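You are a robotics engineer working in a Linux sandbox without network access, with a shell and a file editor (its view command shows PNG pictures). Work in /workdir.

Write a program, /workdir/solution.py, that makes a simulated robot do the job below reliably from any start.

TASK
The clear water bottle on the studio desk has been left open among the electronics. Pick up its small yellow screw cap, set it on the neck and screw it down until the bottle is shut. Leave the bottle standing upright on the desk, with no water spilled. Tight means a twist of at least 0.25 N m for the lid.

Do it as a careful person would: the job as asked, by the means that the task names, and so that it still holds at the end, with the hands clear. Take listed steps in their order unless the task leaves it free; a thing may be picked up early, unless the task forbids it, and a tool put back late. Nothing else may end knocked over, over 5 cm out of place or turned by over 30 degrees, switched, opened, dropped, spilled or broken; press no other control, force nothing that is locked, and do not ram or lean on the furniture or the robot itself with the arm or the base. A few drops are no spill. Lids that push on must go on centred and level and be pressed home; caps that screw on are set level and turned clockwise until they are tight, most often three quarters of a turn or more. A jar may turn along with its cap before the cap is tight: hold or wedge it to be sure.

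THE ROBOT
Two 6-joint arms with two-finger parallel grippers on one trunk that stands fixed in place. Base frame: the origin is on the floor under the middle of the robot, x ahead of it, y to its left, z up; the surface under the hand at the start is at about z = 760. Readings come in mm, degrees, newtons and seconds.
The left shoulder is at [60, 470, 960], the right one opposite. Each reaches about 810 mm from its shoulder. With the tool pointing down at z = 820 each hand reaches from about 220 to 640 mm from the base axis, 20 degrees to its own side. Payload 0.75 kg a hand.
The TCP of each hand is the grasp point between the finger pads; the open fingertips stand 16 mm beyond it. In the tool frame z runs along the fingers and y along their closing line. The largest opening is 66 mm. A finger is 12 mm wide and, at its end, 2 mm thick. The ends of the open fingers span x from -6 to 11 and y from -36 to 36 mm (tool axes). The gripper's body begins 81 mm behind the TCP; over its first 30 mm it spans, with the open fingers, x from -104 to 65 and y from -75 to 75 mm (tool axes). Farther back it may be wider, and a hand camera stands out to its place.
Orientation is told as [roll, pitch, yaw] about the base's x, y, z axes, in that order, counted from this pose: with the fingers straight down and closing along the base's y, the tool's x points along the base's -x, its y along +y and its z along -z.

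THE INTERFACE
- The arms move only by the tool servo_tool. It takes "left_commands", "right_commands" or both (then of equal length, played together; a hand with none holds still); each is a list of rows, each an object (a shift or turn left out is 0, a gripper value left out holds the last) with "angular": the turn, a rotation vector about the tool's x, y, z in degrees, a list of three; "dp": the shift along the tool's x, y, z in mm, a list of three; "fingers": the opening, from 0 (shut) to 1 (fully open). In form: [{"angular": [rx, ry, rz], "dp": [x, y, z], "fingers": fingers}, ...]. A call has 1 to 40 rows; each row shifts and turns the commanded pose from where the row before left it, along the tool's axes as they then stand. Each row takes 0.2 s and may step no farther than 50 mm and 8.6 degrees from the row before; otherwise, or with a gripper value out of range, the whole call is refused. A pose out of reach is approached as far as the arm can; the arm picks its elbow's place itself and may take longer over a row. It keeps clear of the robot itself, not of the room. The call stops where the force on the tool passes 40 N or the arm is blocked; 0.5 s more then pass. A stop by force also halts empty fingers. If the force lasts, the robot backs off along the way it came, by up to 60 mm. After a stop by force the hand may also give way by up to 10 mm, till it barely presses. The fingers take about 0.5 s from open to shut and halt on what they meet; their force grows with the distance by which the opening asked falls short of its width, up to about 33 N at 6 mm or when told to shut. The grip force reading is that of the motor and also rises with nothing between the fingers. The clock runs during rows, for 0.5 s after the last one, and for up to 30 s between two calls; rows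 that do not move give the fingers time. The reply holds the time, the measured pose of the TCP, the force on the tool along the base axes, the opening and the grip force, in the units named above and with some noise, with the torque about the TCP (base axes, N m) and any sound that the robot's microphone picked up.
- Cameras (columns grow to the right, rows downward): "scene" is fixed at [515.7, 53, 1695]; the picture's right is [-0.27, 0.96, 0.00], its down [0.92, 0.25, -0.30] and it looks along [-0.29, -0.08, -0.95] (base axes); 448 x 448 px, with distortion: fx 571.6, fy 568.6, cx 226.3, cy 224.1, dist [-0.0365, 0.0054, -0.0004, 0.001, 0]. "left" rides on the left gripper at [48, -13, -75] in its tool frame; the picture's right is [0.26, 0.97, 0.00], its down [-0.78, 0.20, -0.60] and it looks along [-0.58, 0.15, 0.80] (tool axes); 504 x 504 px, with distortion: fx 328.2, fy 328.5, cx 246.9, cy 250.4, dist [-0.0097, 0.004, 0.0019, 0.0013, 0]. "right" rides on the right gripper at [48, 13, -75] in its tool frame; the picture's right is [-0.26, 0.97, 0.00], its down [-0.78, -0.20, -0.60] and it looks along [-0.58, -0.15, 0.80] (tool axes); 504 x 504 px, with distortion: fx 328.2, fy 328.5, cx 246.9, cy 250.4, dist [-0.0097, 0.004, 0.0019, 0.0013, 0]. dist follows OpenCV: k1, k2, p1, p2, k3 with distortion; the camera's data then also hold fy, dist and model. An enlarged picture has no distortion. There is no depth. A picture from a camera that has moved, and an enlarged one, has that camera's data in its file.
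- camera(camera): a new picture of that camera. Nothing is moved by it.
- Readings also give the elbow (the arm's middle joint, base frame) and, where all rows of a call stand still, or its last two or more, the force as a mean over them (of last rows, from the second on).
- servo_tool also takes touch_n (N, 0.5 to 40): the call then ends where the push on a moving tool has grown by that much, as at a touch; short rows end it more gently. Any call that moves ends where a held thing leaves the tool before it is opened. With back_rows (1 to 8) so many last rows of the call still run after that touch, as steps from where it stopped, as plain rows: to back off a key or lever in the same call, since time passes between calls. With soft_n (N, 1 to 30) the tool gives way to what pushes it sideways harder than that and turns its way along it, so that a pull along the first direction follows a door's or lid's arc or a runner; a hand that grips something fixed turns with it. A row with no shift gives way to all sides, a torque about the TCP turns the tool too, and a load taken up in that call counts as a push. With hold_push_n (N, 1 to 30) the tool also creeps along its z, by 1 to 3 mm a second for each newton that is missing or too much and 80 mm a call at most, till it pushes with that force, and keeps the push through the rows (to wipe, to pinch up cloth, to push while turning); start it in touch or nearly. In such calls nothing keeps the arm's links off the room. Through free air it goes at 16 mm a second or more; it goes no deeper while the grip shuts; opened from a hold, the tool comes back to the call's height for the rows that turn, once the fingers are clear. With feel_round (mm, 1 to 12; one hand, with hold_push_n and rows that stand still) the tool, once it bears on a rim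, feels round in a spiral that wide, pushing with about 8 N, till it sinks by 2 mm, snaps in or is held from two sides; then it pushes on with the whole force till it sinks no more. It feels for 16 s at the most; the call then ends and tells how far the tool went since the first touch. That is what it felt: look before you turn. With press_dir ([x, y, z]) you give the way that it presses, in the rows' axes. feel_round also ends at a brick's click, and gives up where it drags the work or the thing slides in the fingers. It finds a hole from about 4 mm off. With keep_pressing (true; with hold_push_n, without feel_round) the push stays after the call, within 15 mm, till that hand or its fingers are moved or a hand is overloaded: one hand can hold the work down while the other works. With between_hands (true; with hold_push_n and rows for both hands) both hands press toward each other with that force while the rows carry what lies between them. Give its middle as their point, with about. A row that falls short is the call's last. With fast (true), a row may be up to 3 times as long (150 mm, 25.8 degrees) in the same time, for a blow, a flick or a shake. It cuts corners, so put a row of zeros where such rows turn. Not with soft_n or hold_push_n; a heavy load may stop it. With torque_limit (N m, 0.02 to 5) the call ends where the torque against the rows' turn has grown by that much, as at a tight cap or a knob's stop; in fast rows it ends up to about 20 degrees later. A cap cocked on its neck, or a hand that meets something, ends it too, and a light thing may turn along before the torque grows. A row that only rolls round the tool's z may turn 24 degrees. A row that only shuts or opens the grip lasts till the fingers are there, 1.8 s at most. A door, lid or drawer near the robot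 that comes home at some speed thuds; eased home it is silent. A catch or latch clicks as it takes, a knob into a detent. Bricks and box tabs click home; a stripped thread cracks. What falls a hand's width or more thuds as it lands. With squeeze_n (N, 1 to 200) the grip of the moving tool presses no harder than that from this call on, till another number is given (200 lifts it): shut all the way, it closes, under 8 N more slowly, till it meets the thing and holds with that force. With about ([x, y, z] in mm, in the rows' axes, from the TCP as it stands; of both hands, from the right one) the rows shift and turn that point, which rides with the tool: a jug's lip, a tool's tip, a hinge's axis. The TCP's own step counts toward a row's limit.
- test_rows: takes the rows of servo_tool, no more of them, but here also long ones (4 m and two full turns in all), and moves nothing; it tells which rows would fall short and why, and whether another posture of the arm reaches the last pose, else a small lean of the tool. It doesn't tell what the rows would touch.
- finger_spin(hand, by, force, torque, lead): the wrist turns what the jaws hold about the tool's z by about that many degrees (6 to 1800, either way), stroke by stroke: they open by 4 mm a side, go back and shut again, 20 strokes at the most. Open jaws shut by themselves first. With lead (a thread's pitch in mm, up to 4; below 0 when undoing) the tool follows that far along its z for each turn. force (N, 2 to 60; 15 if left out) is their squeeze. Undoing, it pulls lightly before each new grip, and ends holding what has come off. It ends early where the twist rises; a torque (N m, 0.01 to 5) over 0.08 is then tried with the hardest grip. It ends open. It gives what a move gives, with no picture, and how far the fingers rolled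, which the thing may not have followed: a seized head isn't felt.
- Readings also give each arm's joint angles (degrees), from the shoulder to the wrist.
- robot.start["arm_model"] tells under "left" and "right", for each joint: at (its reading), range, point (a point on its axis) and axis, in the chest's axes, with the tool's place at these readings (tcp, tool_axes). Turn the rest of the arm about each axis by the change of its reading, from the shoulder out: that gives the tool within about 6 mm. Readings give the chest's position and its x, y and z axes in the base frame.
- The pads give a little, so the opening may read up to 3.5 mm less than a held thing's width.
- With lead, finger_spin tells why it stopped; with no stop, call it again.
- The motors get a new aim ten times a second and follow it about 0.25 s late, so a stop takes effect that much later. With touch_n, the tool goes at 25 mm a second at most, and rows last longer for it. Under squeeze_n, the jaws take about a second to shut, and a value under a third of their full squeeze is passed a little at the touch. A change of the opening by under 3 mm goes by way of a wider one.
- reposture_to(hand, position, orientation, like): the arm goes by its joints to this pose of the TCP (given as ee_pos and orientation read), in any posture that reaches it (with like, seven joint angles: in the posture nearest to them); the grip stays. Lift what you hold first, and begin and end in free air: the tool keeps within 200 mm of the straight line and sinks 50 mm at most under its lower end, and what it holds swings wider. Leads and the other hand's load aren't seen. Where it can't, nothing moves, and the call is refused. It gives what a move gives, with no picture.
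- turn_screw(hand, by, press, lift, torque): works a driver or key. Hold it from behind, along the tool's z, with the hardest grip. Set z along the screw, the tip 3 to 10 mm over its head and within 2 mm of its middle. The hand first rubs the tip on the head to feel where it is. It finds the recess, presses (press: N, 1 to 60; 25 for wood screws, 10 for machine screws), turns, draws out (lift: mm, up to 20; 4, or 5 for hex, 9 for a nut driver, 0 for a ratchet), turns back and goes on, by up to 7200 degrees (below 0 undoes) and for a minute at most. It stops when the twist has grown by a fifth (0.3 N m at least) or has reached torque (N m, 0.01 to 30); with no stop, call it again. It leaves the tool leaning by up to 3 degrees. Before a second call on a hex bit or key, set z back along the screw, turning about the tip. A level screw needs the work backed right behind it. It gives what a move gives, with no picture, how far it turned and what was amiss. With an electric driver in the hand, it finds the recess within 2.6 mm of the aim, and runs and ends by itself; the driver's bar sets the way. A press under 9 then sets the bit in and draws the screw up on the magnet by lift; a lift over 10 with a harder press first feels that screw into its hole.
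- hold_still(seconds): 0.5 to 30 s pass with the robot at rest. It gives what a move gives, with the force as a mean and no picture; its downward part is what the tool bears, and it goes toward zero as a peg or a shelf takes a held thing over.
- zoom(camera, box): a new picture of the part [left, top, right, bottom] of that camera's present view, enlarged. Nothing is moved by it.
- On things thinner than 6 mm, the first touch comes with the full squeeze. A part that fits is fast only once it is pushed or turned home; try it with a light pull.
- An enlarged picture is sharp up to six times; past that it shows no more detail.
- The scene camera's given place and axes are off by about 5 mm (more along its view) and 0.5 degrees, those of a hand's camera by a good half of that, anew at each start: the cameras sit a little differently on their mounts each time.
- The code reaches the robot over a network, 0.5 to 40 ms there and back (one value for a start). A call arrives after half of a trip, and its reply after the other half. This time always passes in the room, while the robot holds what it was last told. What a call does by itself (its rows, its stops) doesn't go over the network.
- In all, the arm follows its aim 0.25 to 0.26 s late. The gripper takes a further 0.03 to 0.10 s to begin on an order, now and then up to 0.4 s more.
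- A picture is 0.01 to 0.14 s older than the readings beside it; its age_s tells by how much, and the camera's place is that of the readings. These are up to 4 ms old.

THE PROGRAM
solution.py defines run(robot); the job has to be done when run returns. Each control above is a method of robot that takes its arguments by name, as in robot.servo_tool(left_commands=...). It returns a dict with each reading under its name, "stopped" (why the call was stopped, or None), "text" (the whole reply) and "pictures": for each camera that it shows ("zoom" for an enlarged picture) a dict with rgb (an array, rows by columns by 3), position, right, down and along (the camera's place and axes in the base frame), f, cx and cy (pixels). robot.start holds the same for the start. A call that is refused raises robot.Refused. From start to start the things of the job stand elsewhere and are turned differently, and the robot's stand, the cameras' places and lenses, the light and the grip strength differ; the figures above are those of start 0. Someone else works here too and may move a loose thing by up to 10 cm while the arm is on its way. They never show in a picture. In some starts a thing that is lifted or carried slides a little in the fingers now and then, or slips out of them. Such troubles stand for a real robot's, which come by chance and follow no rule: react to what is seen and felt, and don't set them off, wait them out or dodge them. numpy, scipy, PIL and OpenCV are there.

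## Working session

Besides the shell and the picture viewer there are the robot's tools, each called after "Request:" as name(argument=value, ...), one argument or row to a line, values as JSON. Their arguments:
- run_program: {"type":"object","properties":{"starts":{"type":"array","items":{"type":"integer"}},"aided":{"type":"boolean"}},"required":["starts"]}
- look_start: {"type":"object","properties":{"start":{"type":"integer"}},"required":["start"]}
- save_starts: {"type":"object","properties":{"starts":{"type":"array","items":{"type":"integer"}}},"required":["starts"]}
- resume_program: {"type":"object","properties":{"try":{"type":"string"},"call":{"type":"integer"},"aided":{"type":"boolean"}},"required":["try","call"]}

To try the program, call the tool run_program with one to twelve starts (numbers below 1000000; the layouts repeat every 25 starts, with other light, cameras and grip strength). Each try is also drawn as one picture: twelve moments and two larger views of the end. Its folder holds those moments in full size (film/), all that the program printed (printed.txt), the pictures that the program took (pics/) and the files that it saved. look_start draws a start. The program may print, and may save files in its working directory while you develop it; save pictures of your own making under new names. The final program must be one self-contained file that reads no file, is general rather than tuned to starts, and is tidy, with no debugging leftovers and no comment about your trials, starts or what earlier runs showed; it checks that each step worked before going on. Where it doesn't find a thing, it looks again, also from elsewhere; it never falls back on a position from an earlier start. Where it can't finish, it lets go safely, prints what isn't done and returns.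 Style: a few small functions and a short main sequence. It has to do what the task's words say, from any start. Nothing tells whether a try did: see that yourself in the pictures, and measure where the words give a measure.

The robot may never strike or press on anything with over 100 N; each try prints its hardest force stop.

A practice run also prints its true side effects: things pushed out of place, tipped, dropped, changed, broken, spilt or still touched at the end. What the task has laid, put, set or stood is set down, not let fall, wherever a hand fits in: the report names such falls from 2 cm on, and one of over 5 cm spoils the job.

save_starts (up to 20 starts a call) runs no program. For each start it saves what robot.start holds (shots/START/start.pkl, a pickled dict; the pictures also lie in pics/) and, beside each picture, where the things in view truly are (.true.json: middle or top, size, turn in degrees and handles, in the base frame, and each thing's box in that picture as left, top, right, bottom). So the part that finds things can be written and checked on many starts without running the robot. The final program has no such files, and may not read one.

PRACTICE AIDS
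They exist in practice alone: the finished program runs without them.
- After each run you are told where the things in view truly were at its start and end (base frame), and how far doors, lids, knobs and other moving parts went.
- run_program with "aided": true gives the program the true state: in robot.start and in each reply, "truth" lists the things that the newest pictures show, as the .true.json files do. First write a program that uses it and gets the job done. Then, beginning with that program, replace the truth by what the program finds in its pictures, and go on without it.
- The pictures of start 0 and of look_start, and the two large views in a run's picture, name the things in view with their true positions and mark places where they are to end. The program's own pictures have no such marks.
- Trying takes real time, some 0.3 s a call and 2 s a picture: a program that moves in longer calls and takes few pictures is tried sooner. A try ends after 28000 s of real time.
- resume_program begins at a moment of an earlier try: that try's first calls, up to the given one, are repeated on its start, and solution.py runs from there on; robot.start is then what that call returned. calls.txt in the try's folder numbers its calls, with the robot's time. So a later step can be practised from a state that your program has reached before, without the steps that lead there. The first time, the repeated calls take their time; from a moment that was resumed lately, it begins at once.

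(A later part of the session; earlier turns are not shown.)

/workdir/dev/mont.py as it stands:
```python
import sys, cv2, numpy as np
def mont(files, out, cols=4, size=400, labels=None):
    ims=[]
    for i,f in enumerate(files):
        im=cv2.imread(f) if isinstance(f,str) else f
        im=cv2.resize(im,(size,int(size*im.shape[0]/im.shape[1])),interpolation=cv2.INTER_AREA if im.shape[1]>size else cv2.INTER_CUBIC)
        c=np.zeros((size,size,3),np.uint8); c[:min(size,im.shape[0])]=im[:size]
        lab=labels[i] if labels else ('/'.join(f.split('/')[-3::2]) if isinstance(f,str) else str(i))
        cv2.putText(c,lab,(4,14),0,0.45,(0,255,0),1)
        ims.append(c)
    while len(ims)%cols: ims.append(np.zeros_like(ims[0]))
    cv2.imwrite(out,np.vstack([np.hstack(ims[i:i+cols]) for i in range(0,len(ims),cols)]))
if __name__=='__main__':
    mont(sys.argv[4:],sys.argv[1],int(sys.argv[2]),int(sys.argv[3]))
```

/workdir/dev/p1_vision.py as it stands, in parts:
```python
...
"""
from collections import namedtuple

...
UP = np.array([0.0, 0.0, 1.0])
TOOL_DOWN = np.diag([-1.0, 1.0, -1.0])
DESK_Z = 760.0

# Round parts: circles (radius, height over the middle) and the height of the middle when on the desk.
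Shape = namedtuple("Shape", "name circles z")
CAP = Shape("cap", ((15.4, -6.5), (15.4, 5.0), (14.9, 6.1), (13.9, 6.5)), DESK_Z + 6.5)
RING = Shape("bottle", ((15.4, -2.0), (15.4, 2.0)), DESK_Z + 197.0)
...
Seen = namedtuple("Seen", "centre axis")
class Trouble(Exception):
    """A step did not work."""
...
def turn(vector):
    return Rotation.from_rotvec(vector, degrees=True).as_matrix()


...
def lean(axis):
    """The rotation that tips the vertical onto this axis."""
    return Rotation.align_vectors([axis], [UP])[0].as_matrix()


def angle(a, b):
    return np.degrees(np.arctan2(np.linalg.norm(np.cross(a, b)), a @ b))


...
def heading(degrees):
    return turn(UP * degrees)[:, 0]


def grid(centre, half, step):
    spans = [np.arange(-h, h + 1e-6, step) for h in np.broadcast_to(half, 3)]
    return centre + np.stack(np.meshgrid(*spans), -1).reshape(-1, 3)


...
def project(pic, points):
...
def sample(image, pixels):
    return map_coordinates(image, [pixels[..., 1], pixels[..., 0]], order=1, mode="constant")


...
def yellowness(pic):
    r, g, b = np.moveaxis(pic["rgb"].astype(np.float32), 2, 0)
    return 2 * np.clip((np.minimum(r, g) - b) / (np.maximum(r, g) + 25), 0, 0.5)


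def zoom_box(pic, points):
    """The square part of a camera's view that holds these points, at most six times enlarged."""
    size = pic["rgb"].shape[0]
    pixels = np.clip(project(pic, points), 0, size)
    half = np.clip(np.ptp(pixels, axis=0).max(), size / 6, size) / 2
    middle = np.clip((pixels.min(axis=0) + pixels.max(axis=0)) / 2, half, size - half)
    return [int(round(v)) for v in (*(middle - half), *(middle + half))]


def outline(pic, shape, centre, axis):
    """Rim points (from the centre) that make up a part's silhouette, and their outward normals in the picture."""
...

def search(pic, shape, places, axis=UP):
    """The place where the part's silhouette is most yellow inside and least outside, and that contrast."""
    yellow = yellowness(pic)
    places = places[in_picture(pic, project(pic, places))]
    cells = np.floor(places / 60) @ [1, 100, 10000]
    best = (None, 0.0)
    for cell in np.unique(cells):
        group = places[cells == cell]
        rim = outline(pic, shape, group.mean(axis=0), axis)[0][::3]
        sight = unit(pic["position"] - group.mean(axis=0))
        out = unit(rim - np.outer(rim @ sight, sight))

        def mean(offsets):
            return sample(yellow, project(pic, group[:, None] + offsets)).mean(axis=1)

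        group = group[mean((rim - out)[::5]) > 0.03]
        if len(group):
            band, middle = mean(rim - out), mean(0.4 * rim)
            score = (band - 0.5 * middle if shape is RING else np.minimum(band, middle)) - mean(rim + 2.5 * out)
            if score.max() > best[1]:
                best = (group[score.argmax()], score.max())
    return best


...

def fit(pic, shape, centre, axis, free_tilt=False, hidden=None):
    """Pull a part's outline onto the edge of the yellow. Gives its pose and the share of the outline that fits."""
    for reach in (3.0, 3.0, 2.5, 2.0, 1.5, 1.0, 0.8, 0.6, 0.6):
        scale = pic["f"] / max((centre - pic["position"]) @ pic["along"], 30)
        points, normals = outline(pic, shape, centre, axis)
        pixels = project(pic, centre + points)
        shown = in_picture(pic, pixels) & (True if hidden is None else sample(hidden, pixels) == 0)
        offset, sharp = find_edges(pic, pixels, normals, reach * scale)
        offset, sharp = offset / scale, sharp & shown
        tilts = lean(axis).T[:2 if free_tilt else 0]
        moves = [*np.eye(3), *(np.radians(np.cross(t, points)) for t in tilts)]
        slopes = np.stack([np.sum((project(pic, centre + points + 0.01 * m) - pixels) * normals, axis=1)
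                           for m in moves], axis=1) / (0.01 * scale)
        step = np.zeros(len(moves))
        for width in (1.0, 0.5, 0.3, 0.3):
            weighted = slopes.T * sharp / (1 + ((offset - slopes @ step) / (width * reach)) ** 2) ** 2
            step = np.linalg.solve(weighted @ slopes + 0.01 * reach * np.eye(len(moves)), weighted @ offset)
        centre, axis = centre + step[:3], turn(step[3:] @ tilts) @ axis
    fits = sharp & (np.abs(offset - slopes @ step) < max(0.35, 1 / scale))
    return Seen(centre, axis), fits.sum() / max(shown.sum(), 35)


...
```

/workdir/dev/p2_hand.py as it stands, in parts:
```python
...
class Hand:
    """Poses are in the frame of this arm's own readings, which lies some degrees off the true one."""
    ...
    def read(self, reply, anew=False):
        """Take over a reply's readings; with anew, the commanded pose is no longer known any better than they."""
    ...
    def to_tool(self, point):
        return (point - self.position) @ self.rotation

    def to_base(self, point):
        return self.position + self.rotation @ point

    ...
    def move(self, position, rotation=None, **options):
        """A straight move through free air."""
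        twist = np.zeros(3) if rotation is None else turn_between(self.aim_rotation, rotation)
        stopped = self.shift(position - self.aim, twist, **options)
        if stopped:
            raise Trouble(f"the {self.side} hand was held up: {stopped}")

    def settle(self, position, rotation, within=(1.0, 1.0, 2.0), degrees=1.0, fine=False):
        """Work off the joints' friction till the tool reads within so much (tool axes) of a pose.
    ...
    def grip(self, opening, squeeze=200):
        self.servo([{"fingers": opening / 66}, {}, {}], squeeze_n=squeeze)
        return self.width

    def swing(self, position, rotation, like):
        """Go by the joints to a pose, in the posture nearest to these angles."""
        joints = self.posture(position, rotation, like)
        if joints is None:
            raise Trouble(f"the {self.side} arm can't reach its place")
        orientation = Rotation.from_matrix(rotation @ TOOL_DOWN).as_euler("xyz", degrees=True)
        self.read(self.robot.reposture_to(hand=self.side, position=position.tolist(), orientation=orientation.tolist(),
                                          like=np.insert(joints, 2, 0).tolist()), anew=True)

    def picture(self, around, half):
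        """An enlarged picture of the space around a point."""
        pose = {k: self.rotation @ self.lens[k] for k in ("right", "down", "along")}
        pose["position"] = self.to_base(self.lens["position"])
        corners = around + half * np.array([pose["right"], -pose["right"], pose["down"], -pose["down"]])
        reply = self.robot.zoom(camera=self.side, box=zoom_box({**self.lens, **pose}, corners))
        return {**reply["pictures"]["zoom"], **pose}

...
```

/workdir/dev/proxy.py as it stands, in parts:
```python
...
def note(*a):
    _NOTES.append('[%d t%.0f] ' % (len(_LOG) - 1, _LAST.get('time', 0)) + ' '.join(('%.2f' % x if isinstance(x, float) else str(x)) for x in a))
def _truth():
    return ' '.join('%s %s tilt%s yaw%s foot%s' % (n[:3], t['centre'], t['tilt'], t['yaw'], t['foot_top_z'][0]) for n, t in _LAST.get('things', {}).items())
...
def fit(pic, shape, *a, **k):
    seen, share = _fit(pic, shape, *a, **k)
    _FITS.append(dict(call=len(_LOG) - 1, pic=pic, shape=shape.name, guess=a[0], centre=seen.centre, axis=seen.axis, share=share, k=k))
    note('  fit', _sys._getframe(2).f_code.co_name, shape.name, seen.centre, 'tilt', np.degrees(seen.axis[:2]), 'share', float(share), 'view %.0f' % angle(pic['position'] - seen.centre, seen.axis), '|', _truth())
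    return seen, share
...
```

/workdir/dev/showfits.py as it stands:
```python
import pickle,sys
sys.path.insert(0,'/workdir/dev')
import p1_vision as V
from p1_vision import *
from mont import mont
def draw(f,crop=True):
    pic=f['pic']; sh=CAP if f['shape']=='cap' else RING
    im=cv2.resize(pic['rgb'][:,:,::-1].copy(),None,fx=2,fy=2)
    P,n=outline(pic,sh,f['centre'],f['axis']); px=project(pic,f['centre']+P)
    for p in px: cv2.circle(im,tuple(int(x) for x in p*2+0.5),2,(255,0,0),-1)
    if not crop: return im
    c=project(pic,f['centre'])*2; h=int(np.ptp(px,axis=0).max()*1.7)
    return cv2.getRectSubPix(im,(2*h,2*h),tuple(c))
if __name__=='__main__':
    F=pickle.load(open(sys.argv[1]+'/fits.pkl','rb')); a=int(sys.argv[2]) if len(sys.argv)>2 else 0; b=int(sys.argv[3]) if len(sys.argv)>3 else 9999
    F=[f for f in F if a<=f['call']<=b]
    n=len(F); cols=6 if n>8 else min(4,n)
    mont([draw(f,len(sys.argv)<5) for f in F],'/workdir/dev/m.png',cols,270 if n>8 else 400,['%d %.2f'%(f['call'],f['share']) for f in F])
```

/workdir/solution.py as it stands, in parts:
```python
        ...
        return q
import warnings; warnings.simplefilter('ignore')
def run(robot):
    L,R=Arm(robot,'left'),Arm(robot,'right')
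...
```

View /workdir/dev/m.png

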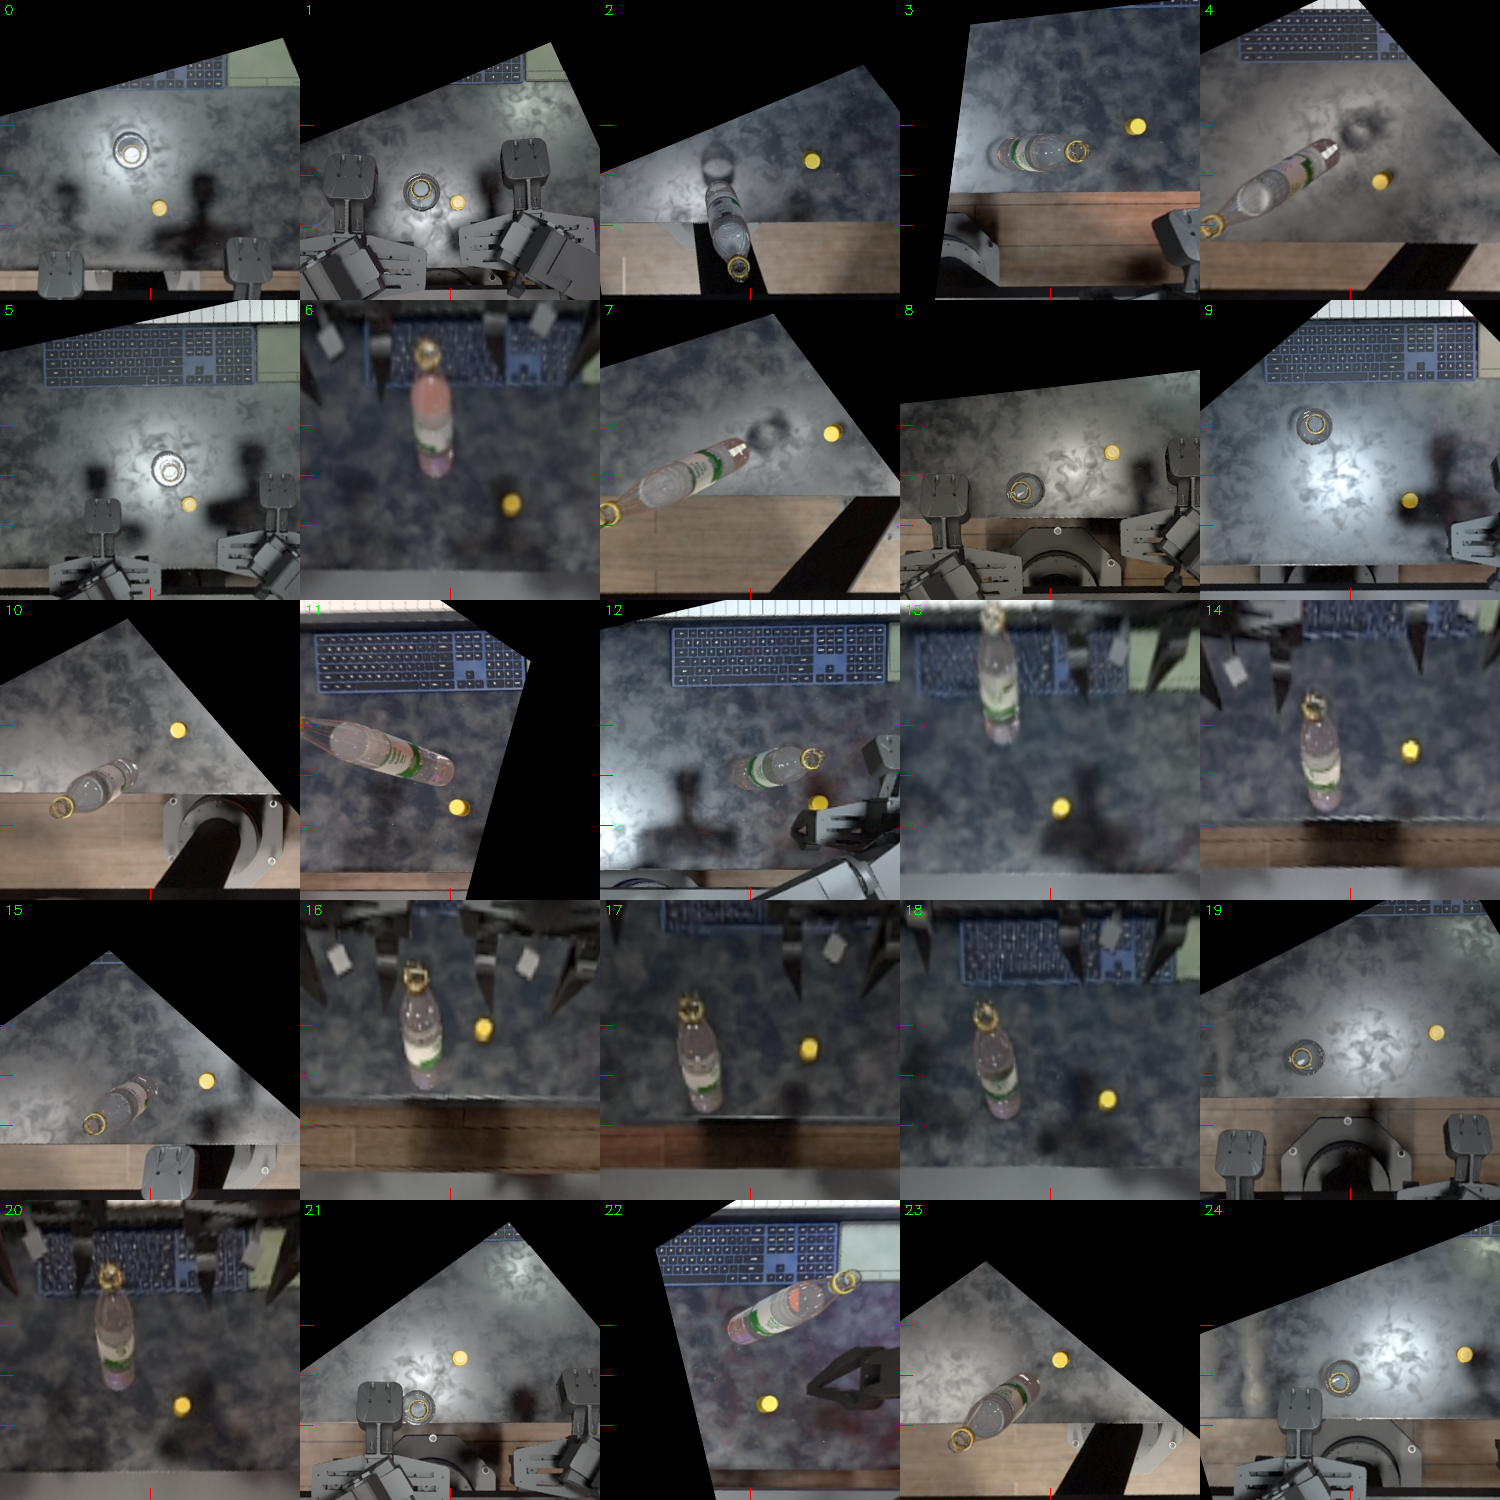

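```bash
cd /workdir; python3 - <<'E'
import re
p=open('dev/p1_vision.py').read()
p=p.replace('''    return 2 * np.clip((np.minimum(r, g) - b) / (np.maximum(r, g) + 25), 0, 0.5)
''','''    return 2 * np.clip((np.minimum(r, g) - b) / (np.maximum(r, g) + 25), 0, 0.5)


def uncovered(pic, cap):
    """1 for the pixels that a held cap (if any) leaves free, else 0."""
    free = np.ones(pic["rgb"].shape[:2], np.uint8)
    if cap:
        rim = project(pic, cap.centre + 1.1 * outline(pic, CAP, *cap)[0])
        cv2.fillConvexPoly(free, rim.round().astype(np.int32), 0)
    return free
''')
p=p.replace('def search(pic, shape, places, axis=UP):','def search(pic, shape, places, axis=UP, behind=None):').replace('''    yellow = yellowness(pic)
    places''','''    yellow = yellowness(pic) * uncovered(pic, behind)
    places''')
p=p.replace('free_tilt=False, hidden=None):','free_tilt=False, behind=None):').replace('(True if hidden is None else sample(hidden, pixels) == 0)','(sample(uncovered(pic, behind), pixels) > 0)')
open('dev/p1_vision.py','w').write(p)
p=open('dev/p2_hand.py').read()
i=p.index('    def picture(')
p=p[:i]+'''    def picture(self, points):
        """An enlarged picture of these points."""
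        pose = {k: self.rotation @ self.lens[k] for k in ("right", "down", "along")}
        pose["position"] = self.to_base(self.lens["position"])
        reply = self.robot.zoom(camera=self.side, box=zoom_box({**self.lens, **pose}, points))
        return {**reply["pictures"]["zoom"], **pose}

    def look(self, shape, guess, spread, axis=UP, free_tilt=False, behind=None):
        """Measure a part that should lie within spread of a guess. Gives None if it isn't there."""
        half = np.broadcast_to(spread, 3)
        pic = self.picture(guess + BOX * (half + [17, 17, 8]))
        centre, contrast = search(pic, shape, grid(guess, half, 2.0 + half[0] / 60), axis, behind)
        if contrast < 0.2:
            return None
        seen, share = fit(pic, shape, centre, axis, free_tilt, behind)
        return seen if share > 0.6 and angle(seen.axis, axis) < 15 else None
'''
p=p.replace('''        orientation = Rotation.from_matrix(rotation @ TOOL_DOWN).as_euler("xyz", degrees=True)
''','''        with warnings.catch_warnings():  # a level tool's roll and yaw are not unique
            warnings.simplefilter("ignore")
            orientation = Rotation.from_matrix(rotation @ TOOL_DOWN).as_euler("xyz", degrees=True)
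''')
open('dev/p2_hand.py','w').write(p)
p=open('dev/p1_vision.py').read()
p=p.replace('from collections import namedtuple','import warnings\nfrom collections import namedtuple').replace('DESK_Z = 760.0\n','DESK_Z = 760.0\nBOX = np.array([(x, y, z) for x in (-1, 1) for y in (-1, 1) for z in (-1, 1)])\n')
open('dev/p1_vision.py','w').write(p)
E
cat > dev/p3_task.py <<'E'


# ---------------------------------------------------------------- the job

LEFTWARD = np.array([0.0, 1.0, 0.0])
FROM_ABOVE = turn(90 * UP) @ TOOL_DOWN  # the right hand, its camera looking to the left
REACH_IN = heading(-80)
FROM_SIDE = np.column_stack([UP, np.cross(REACH_IN, UP), REACH_IN])  # the left hand, its camera on top
SIDE_JOINTS = (50, 0, 130, -30, -50, -160)
LEFT_REST = np.array([330.0, 300.0, 1090.0])
VANTAGES = np.array([(400.0, -190.0, 1070.0), (330.0, -120.0, 1070.0), (430.0, -360.0, 1070.0)])
PATCHES = [np.array([x, y]) for y in (40, -120, -280, 200) for x in (420, 270, 570)]
RIGHT_REACH = 505.0
HOLD_BELOW_RING = 25.0
CAP_IN_HAND = np.array([0.0, 0.0, 13.0])


def find(right, shape):
    for vantage in VANTAGES:
        right.move(np.r_[right.aim[:2], vantage[2]])
        right.move(vantage, FROM_ABOVE)
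        for patch in PATCHES:
            seen = right.look(shape, np.r_[patch, shape.z], (90, 90, 14))
            if seen and abs(seen.centre[2] - shape.z) < 30:
                return seen.centre
    raise Trouble(f"the {shape.name} is not to be seen")


def must(seen, what):
    if not seen:
        raise Trouble(f"lost sight of the {what}")
    return seen


def take_bottle(left, place):
    left.swing(place - 130 * REACH_IN + 105 * UP, FROM_SIDE, SIDE_JOINTS)
    ring = must(left.look(RING, place, 60), "bottle")
    for back, above, spread in ((100, 75, 20), (35, 50, 12), (0, 20, 8)):
        rotation = lean(ring.axis) @ FROM_SIDE
        left.move(ring.centre + rotation @ [above, 0, -back], rotation)
        left.settle(ring.centre + rotation @ [above, 0, -back], rotation, (4, 2, 3))
        ring = must(left.look(RING, ring.centre, spread, ring.axis, free_tilt=True), "bottle")
    rotation = lean(ring.axis) @ FROM_SIDE
    target = ring.centre - HOLD_BELOW_RING * ring.axis
    left.move(left.aim + target - left.position, step=10)
    left.settle(target, rotation, (2, 1, 2))
    ring = left.look(RING, ring.centre, 6, ring.axis)
    note('low view', left.to_tool(ring.centre) if ring else None)
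    left.grip(0)
    ring = left.look(RING, left.to_base([HOLD_BELOW_RING, 0, 0]), 8, left.rotation[:, 0])
    note('low view', left.to_tool(ring.centre) if ring else None)


def carry_bottle(left, shift):
    start, rotation = left.position, left.rotation
    left.move(left.aim + 30 * UP, step=8)
    left.settle(start + 30 * UP, rotation, (4, 8, 8), 3)
    ring = left.look(RING, left.to_base([HOLD_BELOW_RING, 0, 0]), 8, left.rotation[:, 0])
    note('lifted', left.width, left.to_tool(ring.centre) if ring else None, _truth())
    for share in (0.33, 0.67, 1):
        left.move(left.aim + start + 30 * UP + share * shift - left.position, step=8)
        ring = left.look(RING, left.to_base([HOLD_BELOW_RING, 0, 0]), 8, left.rotation[:, 0])
        note('carry', left.position - start, left.joints, left.width, left.to_tool(ring.centre) if ring else None, _truth())
    left.settle(start + 30 * UP + shift, rotation, (4, 3, 3), 1)
    stopped = left.shift(-70 * UP, step=3, touch_n=8)
    ring = left.look(RING, left.to_base([HOLD_BELOW_RING, 0, 0]), 8, left.rotation[:, 0])
    note('down', stopped, left.position - start, left.width, left.to_tool(ring.centre) if ring else None, _truth())
    left.grip(66)
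    ring = left.look(RING, left.to_base([HOLD_BELOW_RING, 0, 0]), 8, left.rotation[:, 0])
    note('open', left.position - start, left.width, left.to_tool(ring.centre) if ring else None, _truth())
    left.grip(0)
    ring = left.look(RING, left.to_base([HOLD_BELOW_RING, 0, 0]), 8, left.rotation[:, 0])
    note('shut', left.position - start, left.width, left.to_tool(ring.centre) if ring else None, _truth())


def pick_cap(right, place):
    right.move(np.r_[place[:2], right.aim[2]] - 100 * LEFTWARD, FROM_ABOVE)
    right.move(place - 100 * LEFTWARD + 110 * UP)
    cap = must(right.look(CAP, place, 25), "cap")
    for back, above, spread in ((100, 50, 12), (0, 45, 10), (0, 25, 6)):
        rotation = lean(cap.axis) @ FROM_ABOVE
        right.move(cap.centre + rotation @ [back, 0, -above], rotation)
        right.settle(cap.centre + rotation @ [back, 0, -above], rotation, (2, 2, 4))
        cap = must(right.look(CAP, cap.centre, spread, cap.axis, free_tilt=back > 0), "cap")
    target = cap.centre - rotation @ CAP_IN_HAND
    right.move(right.aim + target - right.position, step=5)
    right.settle(target, rotation, (0.7, 1, 1), fine=True)
    cap = right.look(CAP, cap.centre, 6, cap.axis)
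    note('before grip', right.to_tool(cap.centre) if cap else None)
    right.grip(0)
    right.move(right.aim + 30 * UP, step=10)
    cap = must(right.look(CAP, right.to_base(CAP_IN_HAND), 6, -right.rotation[:, 2]), "cap")
    note('in hand', right.to_tool(cap.centre))
    return rotation


def work_place(right, bottle, cap):
    low, high = sorted((bottle[0], cap[0]))
    x = np.clip(390, 0.75 * low + 0.25 * high, 0.25 * low + 0.75 * high)
    return np.array([x, right.shoulder[1] + np.sqrt(RIGHT_REACH ** 2 - (x - right.shoulder[0]) ** 2), RING.z])


def held_cap(right):
    return must(right.look(CAP, right.to_base(CAP_IN_HAND), 6, -right.rotation[:, 2]), "cap")


def hover(right, place, rotation):
    right.move(np.r_[right.aim[:2], place[2] + 70])
    right.move(place - 110 * LEFTWARD + 70 * UP)
    ring = Seen(place, -rotation[:, 2])
    ring = must(right.look(RING, ring.centre, 40, ring.axis, behind=held_cap(right)), "bottle")
    for back, side, above, spread in ((90, -16, 45, 12), (25, 0, 50, 10), (0, 0, 44, 6)):
        rotation = lean(ring.axis) @ FROM_ABOVE
        right.move(ring.centre + rotation @ [back, side, -above], rotation)
        right.settle(ring.centre + rotation @ [back, side, -above], rotation, (1, 1, 3))
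        cap = held_cap(right)
        ring = must(right.look(RING, ring.centre, spread, ring.axis, free_tilt=back > 50, behind=cap), "bottle")
        note('hover', right.to_tool(cap.centre), right.to_tool(ring.centre))


def run(robot):
    left, right = Hand(robot, "left"), Hand(robot, "right")
    left.move(LEFT_REST, TOOL_DOWN)
    bottle, cap = find(right, RING), find(right, CAP)
    place = work_place(right, bottle, cap)
    note('found', bottle, cap, 'work', place)
    right.move(VANTAGES[2])
    take_bottle(left, bottle)
    if np.linalg.norm((bottle - cap)[:2]) < 160:
        shift = (cap[1] + 170 - bottle[1]) * LEFTWARD
        carry_bottle(left, shift)
        bottle = bottle + shift
    rotation = pick_cap(right, cap)
    right.move(np.r_[place[:2] - [0, 180], right.aim[2]])
    carry_bottle(left, (place - bottle) * [1, 1, 0])
    hover(right, place, rotation)
E
cat > dev/mk.sh <<'E'
cd /workdir; cat dev/p1_vision.py dev/p2_hand.py ${1:-dev/p3_task.py} dev/proxy.py > solution.py; python3 -c "import ast;ast.parse(open('solution.py').read())"
E
sh dev/mk.sh
```

```text
(no output)
```

Request:
run_program(
  starts=[7],
  aided=true,
)

```text
start 7: the program crashed; ended at 89 s after 98 calls; force stops 3, the hardest at 40 N; side effects: water is still touched; water/cap is still touched; picture: runs/008_start7/film.png
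truly, at the start (base frame, mm): water bottle middle [448.0, 29.0, 866.0], turned 30.0 degrees; lid middle [490.0, -170.0, 766.0], turned -90.0 degrees
truly, at the end (base frame, mm): water bottle middle [459.0, -153.0, 867.0], turned 27.0 degrees; lid middle [461.0, -174.0, 990.0], turned -89.0 degrees; second control key middle [736.0, -146.0, 767.0], slid to -0.0 (shut 0.0, open 1.0); menu key middle [736.0, -121.0, 767.0], slid to -0.0 (shut 0.0, open 1.0); second alt key middle [736.0, -99.0, 767.0], slid to -0.0 (shut 0.0, open 1.0); second shift key middle [754.0, -135.0, 767.0], slid to -0.0 (shut 0.0, open 1.0); slash key middle [754.0, -101.0, 767.0], slid to -0.0 (shut 0.0, open 1.0); full-stop key middle [754.0, -82.0, 767.0], slid to -0.0 (shut 0.0, open 1.0); space bar middle [735.0, -24.0, 767.0], slid to -0.0 (shut 0.0, open 1.0); comma key middle [753.0, -64.0, 767.0], slid to -0.0 (shut 0.0, open 1.0); letter m key middle [753.0, -46.0, 767.0], slid to -0.0 (shut 0.0, open 1.0); semicolon key middle [772.0, -91.0, 768.0], slid to -0.0 (shut 0.0, open 1.0); letter n key middle [753.0, -28.0, 767.0], slid to -0.0 (shut 0.0, open 1.0); letter l key middle [772.0, -73.0, 768.0], slid to -0.0 (shut 0.0, open 1.0); letter b key middle [753.0, -10.0, 767.0], slid to -0.0 (shut 0.0, open 1.0); letter k key middle [771.0, -55.0, 768.0], slid to -0.0 (shut 0.0, open 1.0)
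truly, parts that move: keypad enter key slides from 0 (shut) to 1 (open) mm: -0 at the start, -0 to -0 on the way, -0 at the end; keypad full-stop key slides from 0 (shut) to 1 (open) mm: -0 at the start, -0 to -0 on the way, -0 at the end; keypad zero key slides from 0 (shut) to 1 (open) mm: -0 at the start, -0 to -0 on the way, -0 at the end; keypad tab key slides from 0 (shut) to 1 (open) mm: -0 at the start, -0 to -0 on the way, -0 at the end; keypad three key slides from 0 (shut) to 1 (open) mm: -0 at the start, -0 to -0 on the way, -0 at the end; right arrow key slides from 0 (shut) to 1 (open) mm: -0 at the start, -0 to -0 on the way, -0 at the end; keypad two key slides from 0 (shut) to 1 (open) mm: -0 at the start, -0 to -0 on the way, -0 at the end; control key slides from 0 (shut) to 1 (open) mm: -0 at the start, -0 to -0 on the way, -0 at the end
Traceback (most recent call last):
  File "solution.py", line 528, in run
    _run(_Proxy(robot))
    ~~~~^^^^^^^^^^^^^^^
  File "solution.py", line 485, in run
    hover(right, place, rotation)
    ~~~~~^^^^^^^^^^^^^^^^^^^^^^^^
  File "solution.py", line 466, in hover
    ring = must(right.look(RING, ring.centre, spread, ring.axis, free_tilt=back > 50, behind=cap), "bottle")
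  File "solution.py", line 380, in must
    raise Trouble(f"lost sight of the {what}")
<run_path>.Trouble: lost sight of the bottle
```

```bash
cd /workdir; cat runs/008_start7/notes.txt; python3 dev/showfits.py runs/008_start7
```

```text
[4 t6]   fit find bottle [450.9  19.9 952.4] tilt [0. 0.] share 0.92 view 54 | wat [448.0, 29.0, 866.0] tilt0 yaw30.0 foot760.0 lid [490.0, -170.0, 766.0] tilt0 yaw-90.0 foot760.0
[10 t8]   fit find cap [ 493.6 -185.9  766.1] tilt [0. 0.] share 0.92 view 17 | wat [448.0, 29.0, 866.0] tilt0 yaw30.0 foot760.0 lid [490.0, -170.0, 766.0] tilt0 yaw-90.0 foot760.0
[10 t8] found [450.9  19.9 952.4] [ 493.6 -185.9  766.1] work [ 461.6 -163.8  957. ]
[13 t16]   fit take_bottle bottle [448.7  29.4 934.1] tilt [0. 0.] share 0.76 view 49 | wat [448.0, 29.0, 866.0] tilt0 yaw30.0 foot760.0 lid [490.0, -170.0, 766.0] tilt0 yaw-90.0 foot760.0
[14 t18]   settle left True 0 err [ 2.6 -0.6  2.1] [-0.4 -0.   0.1] at [ 430.3  129.9 1006.5] q [  23.1   19.5  116.3  -65.3  -67.5 -140.8]
[15 t18]   fit take_bottle bottle [441.8  23.2 932.6] tilt [-4.  -5.5] share 1.00 view 62 | wat [448.0, 29.0, 866.0] tilt0 yaw30.0 foot760.0 lid [490.0, -170.0, 766.0] tilt0 yaw-90.0 foot760.0
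[17 t20]   settle left True 1 err [ 0.4  0.5 -1.5] [-0.3  0.2 -0.2] at [433.   51.4 984.7] q [  33.5   25.5  107.1  -60.6  -55.4 -145.2]
[18 t20]   fit take_bottle bottle [444.1  22.2 941.8] tilt [-4.6 -5.8] share 1.00 view 51 | wat [448.0, 29.0, 866.0] tilt0 yaw30.0 foot760.0 lid [490.0, -170.0, 766.0] tilt0 yaw-90.0 foot760.0
[20 t22]   settle left True 1 err [-0.2 -0.4 -1.2] [0.1 0.3 0.2] at [442.3  18.9 961.7] q [  36.3   32.3  100.4  -58.2  -54.1 -147.2]
[21 t22]   fit take_bottle bottle [443.3  19.7 943.9] tilt [-4.7 -5.8] share 0.96 view 50 | wat [448.0, 29.0, 866.0] tilt0 yaw30.0 foot760.0 lid [490.0, -170.0, 766.0] tilt0 yaw-90.0 foot760.0
[23 t24]   settle left True 1 err [ 0.   0.3 -0.9] [-0.3  0.1 -0.2] at [445.8  21.4 919. ] q [  35.9   37.9  100.2  -55.3  -56.9 -152.3]
[24 t24]   fit take_bottle bottle [437.7  16.  942.5] tilt [-4.7 -5.8] share 0.82 view 73 | wat [448.0, 29.0, 866.0] tilt0 yaw30.0 foot760.0 lid [490.0, -170.0, 766.0] tilt0 yaw-90.0 foot760.0
[24 t24] low view [24.5  6.5  1.7]
[25 t27]   grip left (0,) {} 34.30 force 32.20
[26 t27]   fit take_bottle bottle [446.   12.8 941.5] tilt [-4.6 -5.8] share 0.78 view 73 | wat [452.0, 30.0, 867.0] tilt2 yaw30.0 foot759.0 lid [490.0, -170.0, 766.0] tilt0 yaw-90.0 foot760.0
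[26 t27] low view [22.6 -1.1  6.4]
[29 t30]   fit pick_cap cap [ 487.5 -174.   758.5] tilt [0. 0.] share 0.77 view 39 | wat [453.0, 30.0, 867.0] tilt2 yaw30.0 foot759.0 lid [490.0, -170.0, 766.0] tilt0 yaw-90.0 foot760.0
[31 t32]   settle right True 1 err [-0.1 -1.6 -2.8] [ 0.  -0.3 -0.2] at [ 485.9 -274.1  805.7] q [ 24.6  34.9  88.8   0.1  56.6 -65.7]
[32 t32]   fit pick_cap cap [ 487.3 -169.7  760.2] tilt [0.9 1.8] share 0.90 view 54 | wat [453.0, 30.0, 867.0] tilt2 yaw30.0 foot759.0 lid [490.0, -170.0, 766.0] tilt0 yaw-90.0 foot760.0
[33 t34]   settle right True 0 err [-1.7 -1.7  4. ] [-0.5  0.1  0.1] at [ 486.3 -169.9  809.2] q [ 35.4  44.5  69.7  -0.7  67.2 -54.2]
[34 t34]   fit pick_cap cap [ 490.8 -169.5  766.4] tilt [0.9 1.8] share 0.96 view 25 | wat [453.0, 30.0, 867.0] tilt2 yaw30.0 foot759.0 lid [490.0, -170.0, 766.0] tilt0 yaw-90.0 foot760.0
[36 t36]   settle right True 1 err [ 0.2  0.8 -1. ] [-0.2 -0.3  0.1] at [ 491.9 -168.5  790.3] q [ 35.2  47.7  67.6  -0.7  66.6 -54.5]
[37 t36]   fit pick_cap cap [ 491.1 -170.3  766.2] tilt [0.9 1.8] share 0.95 view 26 | wat [453.0, 30.0, 867.0] tilt2 yaw30.0 foot759.0 lid [490.0, -170.0, 766.0] tilt0 yaw-90.0 foot760.0
[42 t40]   settle right True 4 err [ 0.  -0.   0.4] [ 0.3 -0.4 -0.1] at [ 491.3 -169.9  779.6] q [ 35.2  48.8  67.7  -1.1  65.8 -54.5]
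[43 t40]   fit pick_cap cap [ 491.1 -169.4  766.4] tilt [0.9 1.8] share 0.96 view 30 | wat [453.0, 30.0, 867.0] tilt2 yaw30.0 foot759.0 lid [490.0, -170.0, 766.0] tilt0 yaw-90.0 foot760.0
[43 t40] before grip [-1.  -0.1 13.1]
[44 t41]   grip right (0,) {} 30.20 force 32.30
[46 t42]   fit pick_cap cap [ 484.8 -174.8  773.3] tilt [3.1 3.5] share 0.75 view 30 | wat [453.0, 30.0, 867.0] tilt2 yaw30.0 foot759.0 lid [484.0, -174.0, 774.0] tilt2 yaw-90.0 foot766.0
[46 t42] in hand [-0.5  0.  13.5]
[50 t48]   settle left True 2 err [ 0.6  1.1 -0.5] [0.6 0.2 0.2] at [446.8  21.  949. ] q [  35.7   34.5   99.9  -57.2  -55.7 -148.7]
[51 t48]   fit carry_bottle bottle [444.8  15.8 970.6] tilt [-4.9 -5.2] share 0.77 view 72 | wat [456.0, 27.0, 897.0] tilt3 yaw29.0 foot789.0 lid [456.0, -341.0, 782.0] tilt1 yaw-91.0 foot775.0
[51 t48] lifted 33.80 [22.1  0.7  3.1] wat [456.0, 27.0, 897.0] tilt3 yaw29.0 foot789.0 lid [456.0, -341.0, 782.0] tilt1 yaw-91.0 foot775.0
[53 t50]   fit carry_bottle bottle [444.2 -42.5 994.1] tilt [-7.  -3.8] share 0.75 view 72 | wat [457.0, -31.0, 921.0] tilt5 yaw29.0 foot811.0 lid [456.0, -341.0, 783.0] tilt1 yaw-91.0 foot776.0
[53 t50] carry [  1.6 -57.2  54. ] [  41.3   37.3   89.7  -55.1  -49.5 -146.7] 33.80 [21.2  1.3  5. ] wat [457.0, -31.0, 921.0] tilt5 yaw29.0 foot811.0 lid [456.0, -341.0, 783.0] tilt1 yaw-91.0 foot776.0
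[55 t52]   fit carry_bottle bottle [ 450.3 -108.3  969.2] tilt [-6.9 -3.8] share 0.66 view 72 | wat [462.0, -98.0, 894.0] tilt4 yaw28.0 foot786.0 lid [456.0, -341.0, 783.0] tilt1 yaw-91.0 foot776.0
[55 t52] carry [   7.3 -124.7   28.1] [  46.5   48.6   73.   -54.   -42.9 -143.9] 33.40 [22.   0.6  3.3] wat [462.0, -98.0, 894.0] tilt4 yaw28.0 foot786.0 lid [456.0, -341.0, 783.0] tilt1 yaw-91.0 foot776.0
[57 t55]   fit carry_bottle bottle [ 455.9 -167.9  968.9] tilt [-6.8 -3.8] share 0.68 view 72 | wat [465.0, -157.0, 893.0] tilt4 yaw28.0 foot785.0 lid [456.0, -341.0, 783.0] tilt1 yaw-91.0 foot776.0
[57 t55] carry [  12.9 -183.9   28. ] [  50.2   58.9   52.2  -61.3  -34.3 -132.5] 33.40 [21.8  0.7  3.7] wat [465.0, -157.0, 893.0] tilt4 yaw28.0 foot785.0 lid [456.0, -341.0, 783.0] tilt1 yaw-91.0 foot776.0
[60 t58]    TEXT servo_tool ['stops so far: 1, the hardest at 40 N', 'stopped in row 2 (left hand): the force on the tool passed its limit at 40 N (the readings are from after the stop); the commanded pose is now the measured one']
[61 t59]    TEXT servo_tool ['stops so far: 1, the hardest at 40 N']
[62 t60]    TEXT servo_tool ['stops so far: 1, the hardest at 40 N']
[63 t61]    TEXT servo_tool ['stops so far: 1, the hardest at 40 N']
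[64 t62]    TEXT servo_tool ['stops so far: 1, the hardest at 40 N']
[65 t63]    TEXT servo_tool ['stops so far: 2, the hardest at 40 N', 'stopped in row 2 (left hand): the force on the tool passed its limit at 40 N (the readings are from after the stop); the commanded pose is now the measured one']
[66 t64]    TEXT servo_tool ['stops so far: 2, the hardest at 40 N']
[67 t65]    TEXT servo_tool ['stops so far: 2, the hardest at 40 N']
[68 t66]    TEXT servo_tool ['stops so far: 2, the hardest at 40 N']
[69 t67]    TEXT servo_tool ['stops so far: 2, the hardest at 40 N']
[70 t68]    TEXT servo_tool ['stops so far: 2, the hardest at 40 N']
[71 t69]    TEXT servo_tool ['stops so far: 3, the hardest at 40 N', 'stopped in row 2 (left hand): the force on the tool passed its limit at 40 N (the readings are from after the stop); the commanded pose is now the measured one']
[72 t70]    TEXT servo_tool ['stops so far: 3, the hardest at 40 N']
[73 t71]    TEXT servo_tool ['stops so far: 3, the hardest at 40 N']
[73 t71]   settle left False 16 err [15.9 -2.8 -0.7] [-1.4 -0.9  0.2] at [ 454.9 -162.   933.4] q [  50.5   58.6   52.9  -66.4  -32.3 -126. ]
[74 t72]    TEXT servo_tool ['stops so far: 3, the hardest at 40 N', "stopped in row 6 (left hand): the force on the tool changed by as much as was asked; the commanded pose now lies on the row's line, as far along as the tool got"]
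[75 t72]   fit carry_bottle bottle [ 453.7 -169.9  954.7] tilt [-4.4 -7.1] share 0.72 view 71 | wat [459.0, -153.0, 879.0] tilt1 yaw28.0 foot772.0 lid [456.0, -342.0, 783.0] tilt1 yaw-90.0 foot777.0
[75 t72] down stopped in row 6 (left hand): the force on the tool changed by as much as was asked; the commanded pose now lies on the row's line, as far along as the tool got [  10.2 -183.2   15.2] 33.80 [20.9  1.5  5.1] wat [459.0, -153.0, 879.0] tilt1 yaw28.0 foot772.0 lid [456.0, -342.0, 783.0] tilt1 yaw-90.0 foot777.0
[76 t74]    TEXT servo_tool ['stops so far: 3, the hardest at 40 N']
[76 t74]   grip left (66,) {} 66.00 force 0.00
[77 t74]   fit carry_bottle bottle [ 452.9 -164.6  943.9] tilt [-4.1 -6.8] share 0.81 view 63 | wat [458.0, -153.0, 866.0] tilt0 yaw28.0 foot760.0 lid [456.0, -342.0, 783.0] tilt1 yaw-90.0 foot777.0
[77 t74] open [  10.9 -183.2   15.9] 66.00 [9.  3.2 1. ] wat [458.0, -153.0, 866.0] tilt0 yaw28.0 foot760.0 lid [456.0, -342.0, 783.0] tilt1 yaw-90.0 foot777.0
[78 t75]    TEXT servo_tool ['stops so far: 3, the hardest at 40 N']
[78 t75]   grip left (0,) {} 24.90 force 32.80
[79 t75]   fit carry_bottle bottle [ 455.4 -165.7  943.4] tilt [-4.4 -6.9] share 0.70 view 63 | wat [459.0, -153.0, 867.0] tilt1 yaw27.0 foot760.0 lid [456.0, -342.0, 783.0] tilt1 yaw-90.0 foot777.0
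[79 t75] shut [  10.5 -183.3   15.9] 24.90 [8.4 0.5 2.6] wat [459.0, -153.0, 867.0] tilt1 yaw27.0 foot760.0 lid [456.0, -342.0, 783.0] tilt1 yaw-90.0 foot777.0
[80 t78]    TEXT servo_tool ['stops so far: 3, the hardest at 40 N']
[81 t79]    TEXT servo_tool ['stops so far: 3, the hardest at 40 N']
[82 t79]   fit held_cap cap [ 461.7 -276.7 1005.9] tilt [2.2 2.4] share 0.83 view 30 | wat [459.0, -153.0, 867.0] tilt1 yaw27.0 foot760.0 lid [460.0, -275.0, 1006.0] tilt1 yaw-89.0 foot999.0
[83 t79]   fit hover bottle [ 460.8 -154.5  952.1] tilt [0.9 1.8] share 0.72 view 51 | wat [459.0, -153.0, 867.0] tilt1 yaw27.0 foot760.0 lid [460.0, -274.0, 1006.0] tilt1 yaw-89.0 foot999.0
[84 t81]    TEXT servo_tool ['stops so far: 3, the hardest at 40 N']
[85 t82]    TEXT servo_tool ['stops so far: 3, the hardest at 40 N']
[86 t82]    TEXT servo_tool ['stops so far: 3, the hardest at 40 N']
[87 t83]    TEXT servo_tool ['stops so far: 3, the hardest at 40 N']
[88 t84]    TEXT servo_tool ['stops so far: 3, the hardest at 40 N']
[89 t84]    TEXT servo_tool ['stops so far: 3, the hardest at 40 N']
[89 t84]   settle right True 5 err [-0.3 -0.7  0.9] [ 0.3 -0.2  0.1] at [ 476.8 -243.4 1000.5] q [ 29.1  25.1  66.1  -1.3  90.8 -60.9]
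[90 t84]   fit held_cap cap [ 476.5 -243.5  986.9] tilt [1.1 2.1] share 0.84 view 30 | wat [459.0, -153.0, 867.0] tilt1 yaw27.0 foot760.0 lid [475.0, -242.0, 987.0] tilt0 yaw-89.0 foot980.0
[91 t84]   fit hover bottle [ 460.7 -150.8  951.4] tilt [ 2.8 -0. ] share 0.95 view 48 | wat [459.0, -153.0, 867.0] tilt1 yaw27.0 foot760.0 lid [475.0, -242.0, 987.0] tilt0 yaw-89.0 foot981.0
[91 t84] hover [-0.4  0.  13.6] [-94.3  15.4  46. ]
[92 t86]    TEXT servo_tool ['stops so far: 3, the hardest at 40 N']
[93 t87]    TEXT servo_tool ['stops so far: 3, the hardest at 40 N']
[94 t88]    TEXT servo_tool ['stops so far: 3, the hardest at 40 N']
[95 t88]    TEXT servo_tool ['stops so far: 3, the hardest at 40 N']
[96 t89]    TEXT servo_tool ['stops so far: 3, the hardest at 40 N']
[96 t89]   settle right True 4 err [-0.2 -0.4  1.4] [ 0.  -0.  -0.1] at [ 462.8 -176.1 1002.7] q [ 35.5  31.4  55.3   1.6  95.6 -54.5]
[97 t89]   fit held_cap cap [ 462.1 -175.6  989.1] tilt [2.8 0. ] share 0.82 view 30 | wat [459.0, -153.0, 867.0] tilt1 yaw27.0 foot760.0 lid [461.0, -174.0, 990.0] tilt3 yaw-89.0 foot982.0
[98 t89] Traceback (most recent call last):
  File "solution.py", line 528, in run
    _run(_Proxy(robot))
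    ~~~~^^^^^^^^^^^^^^^
  File "solution.py", line 485, in run
    hover(right, place, rotation)
    ~~~~~^^^^^^^^^^^^^^^^^^^^^^^^
  File "solution.py", line 466, in hover
    ring = must(right.look(RING, ring.centre, spread, ring.axis, free_tilt=back > 50, behind=cap), "bottle")
  File "solution.py", line 380, in must
    raise Trouble(f"lost sight of the {what}")
<run_path>.Trouble: lost sight of the bottle
```

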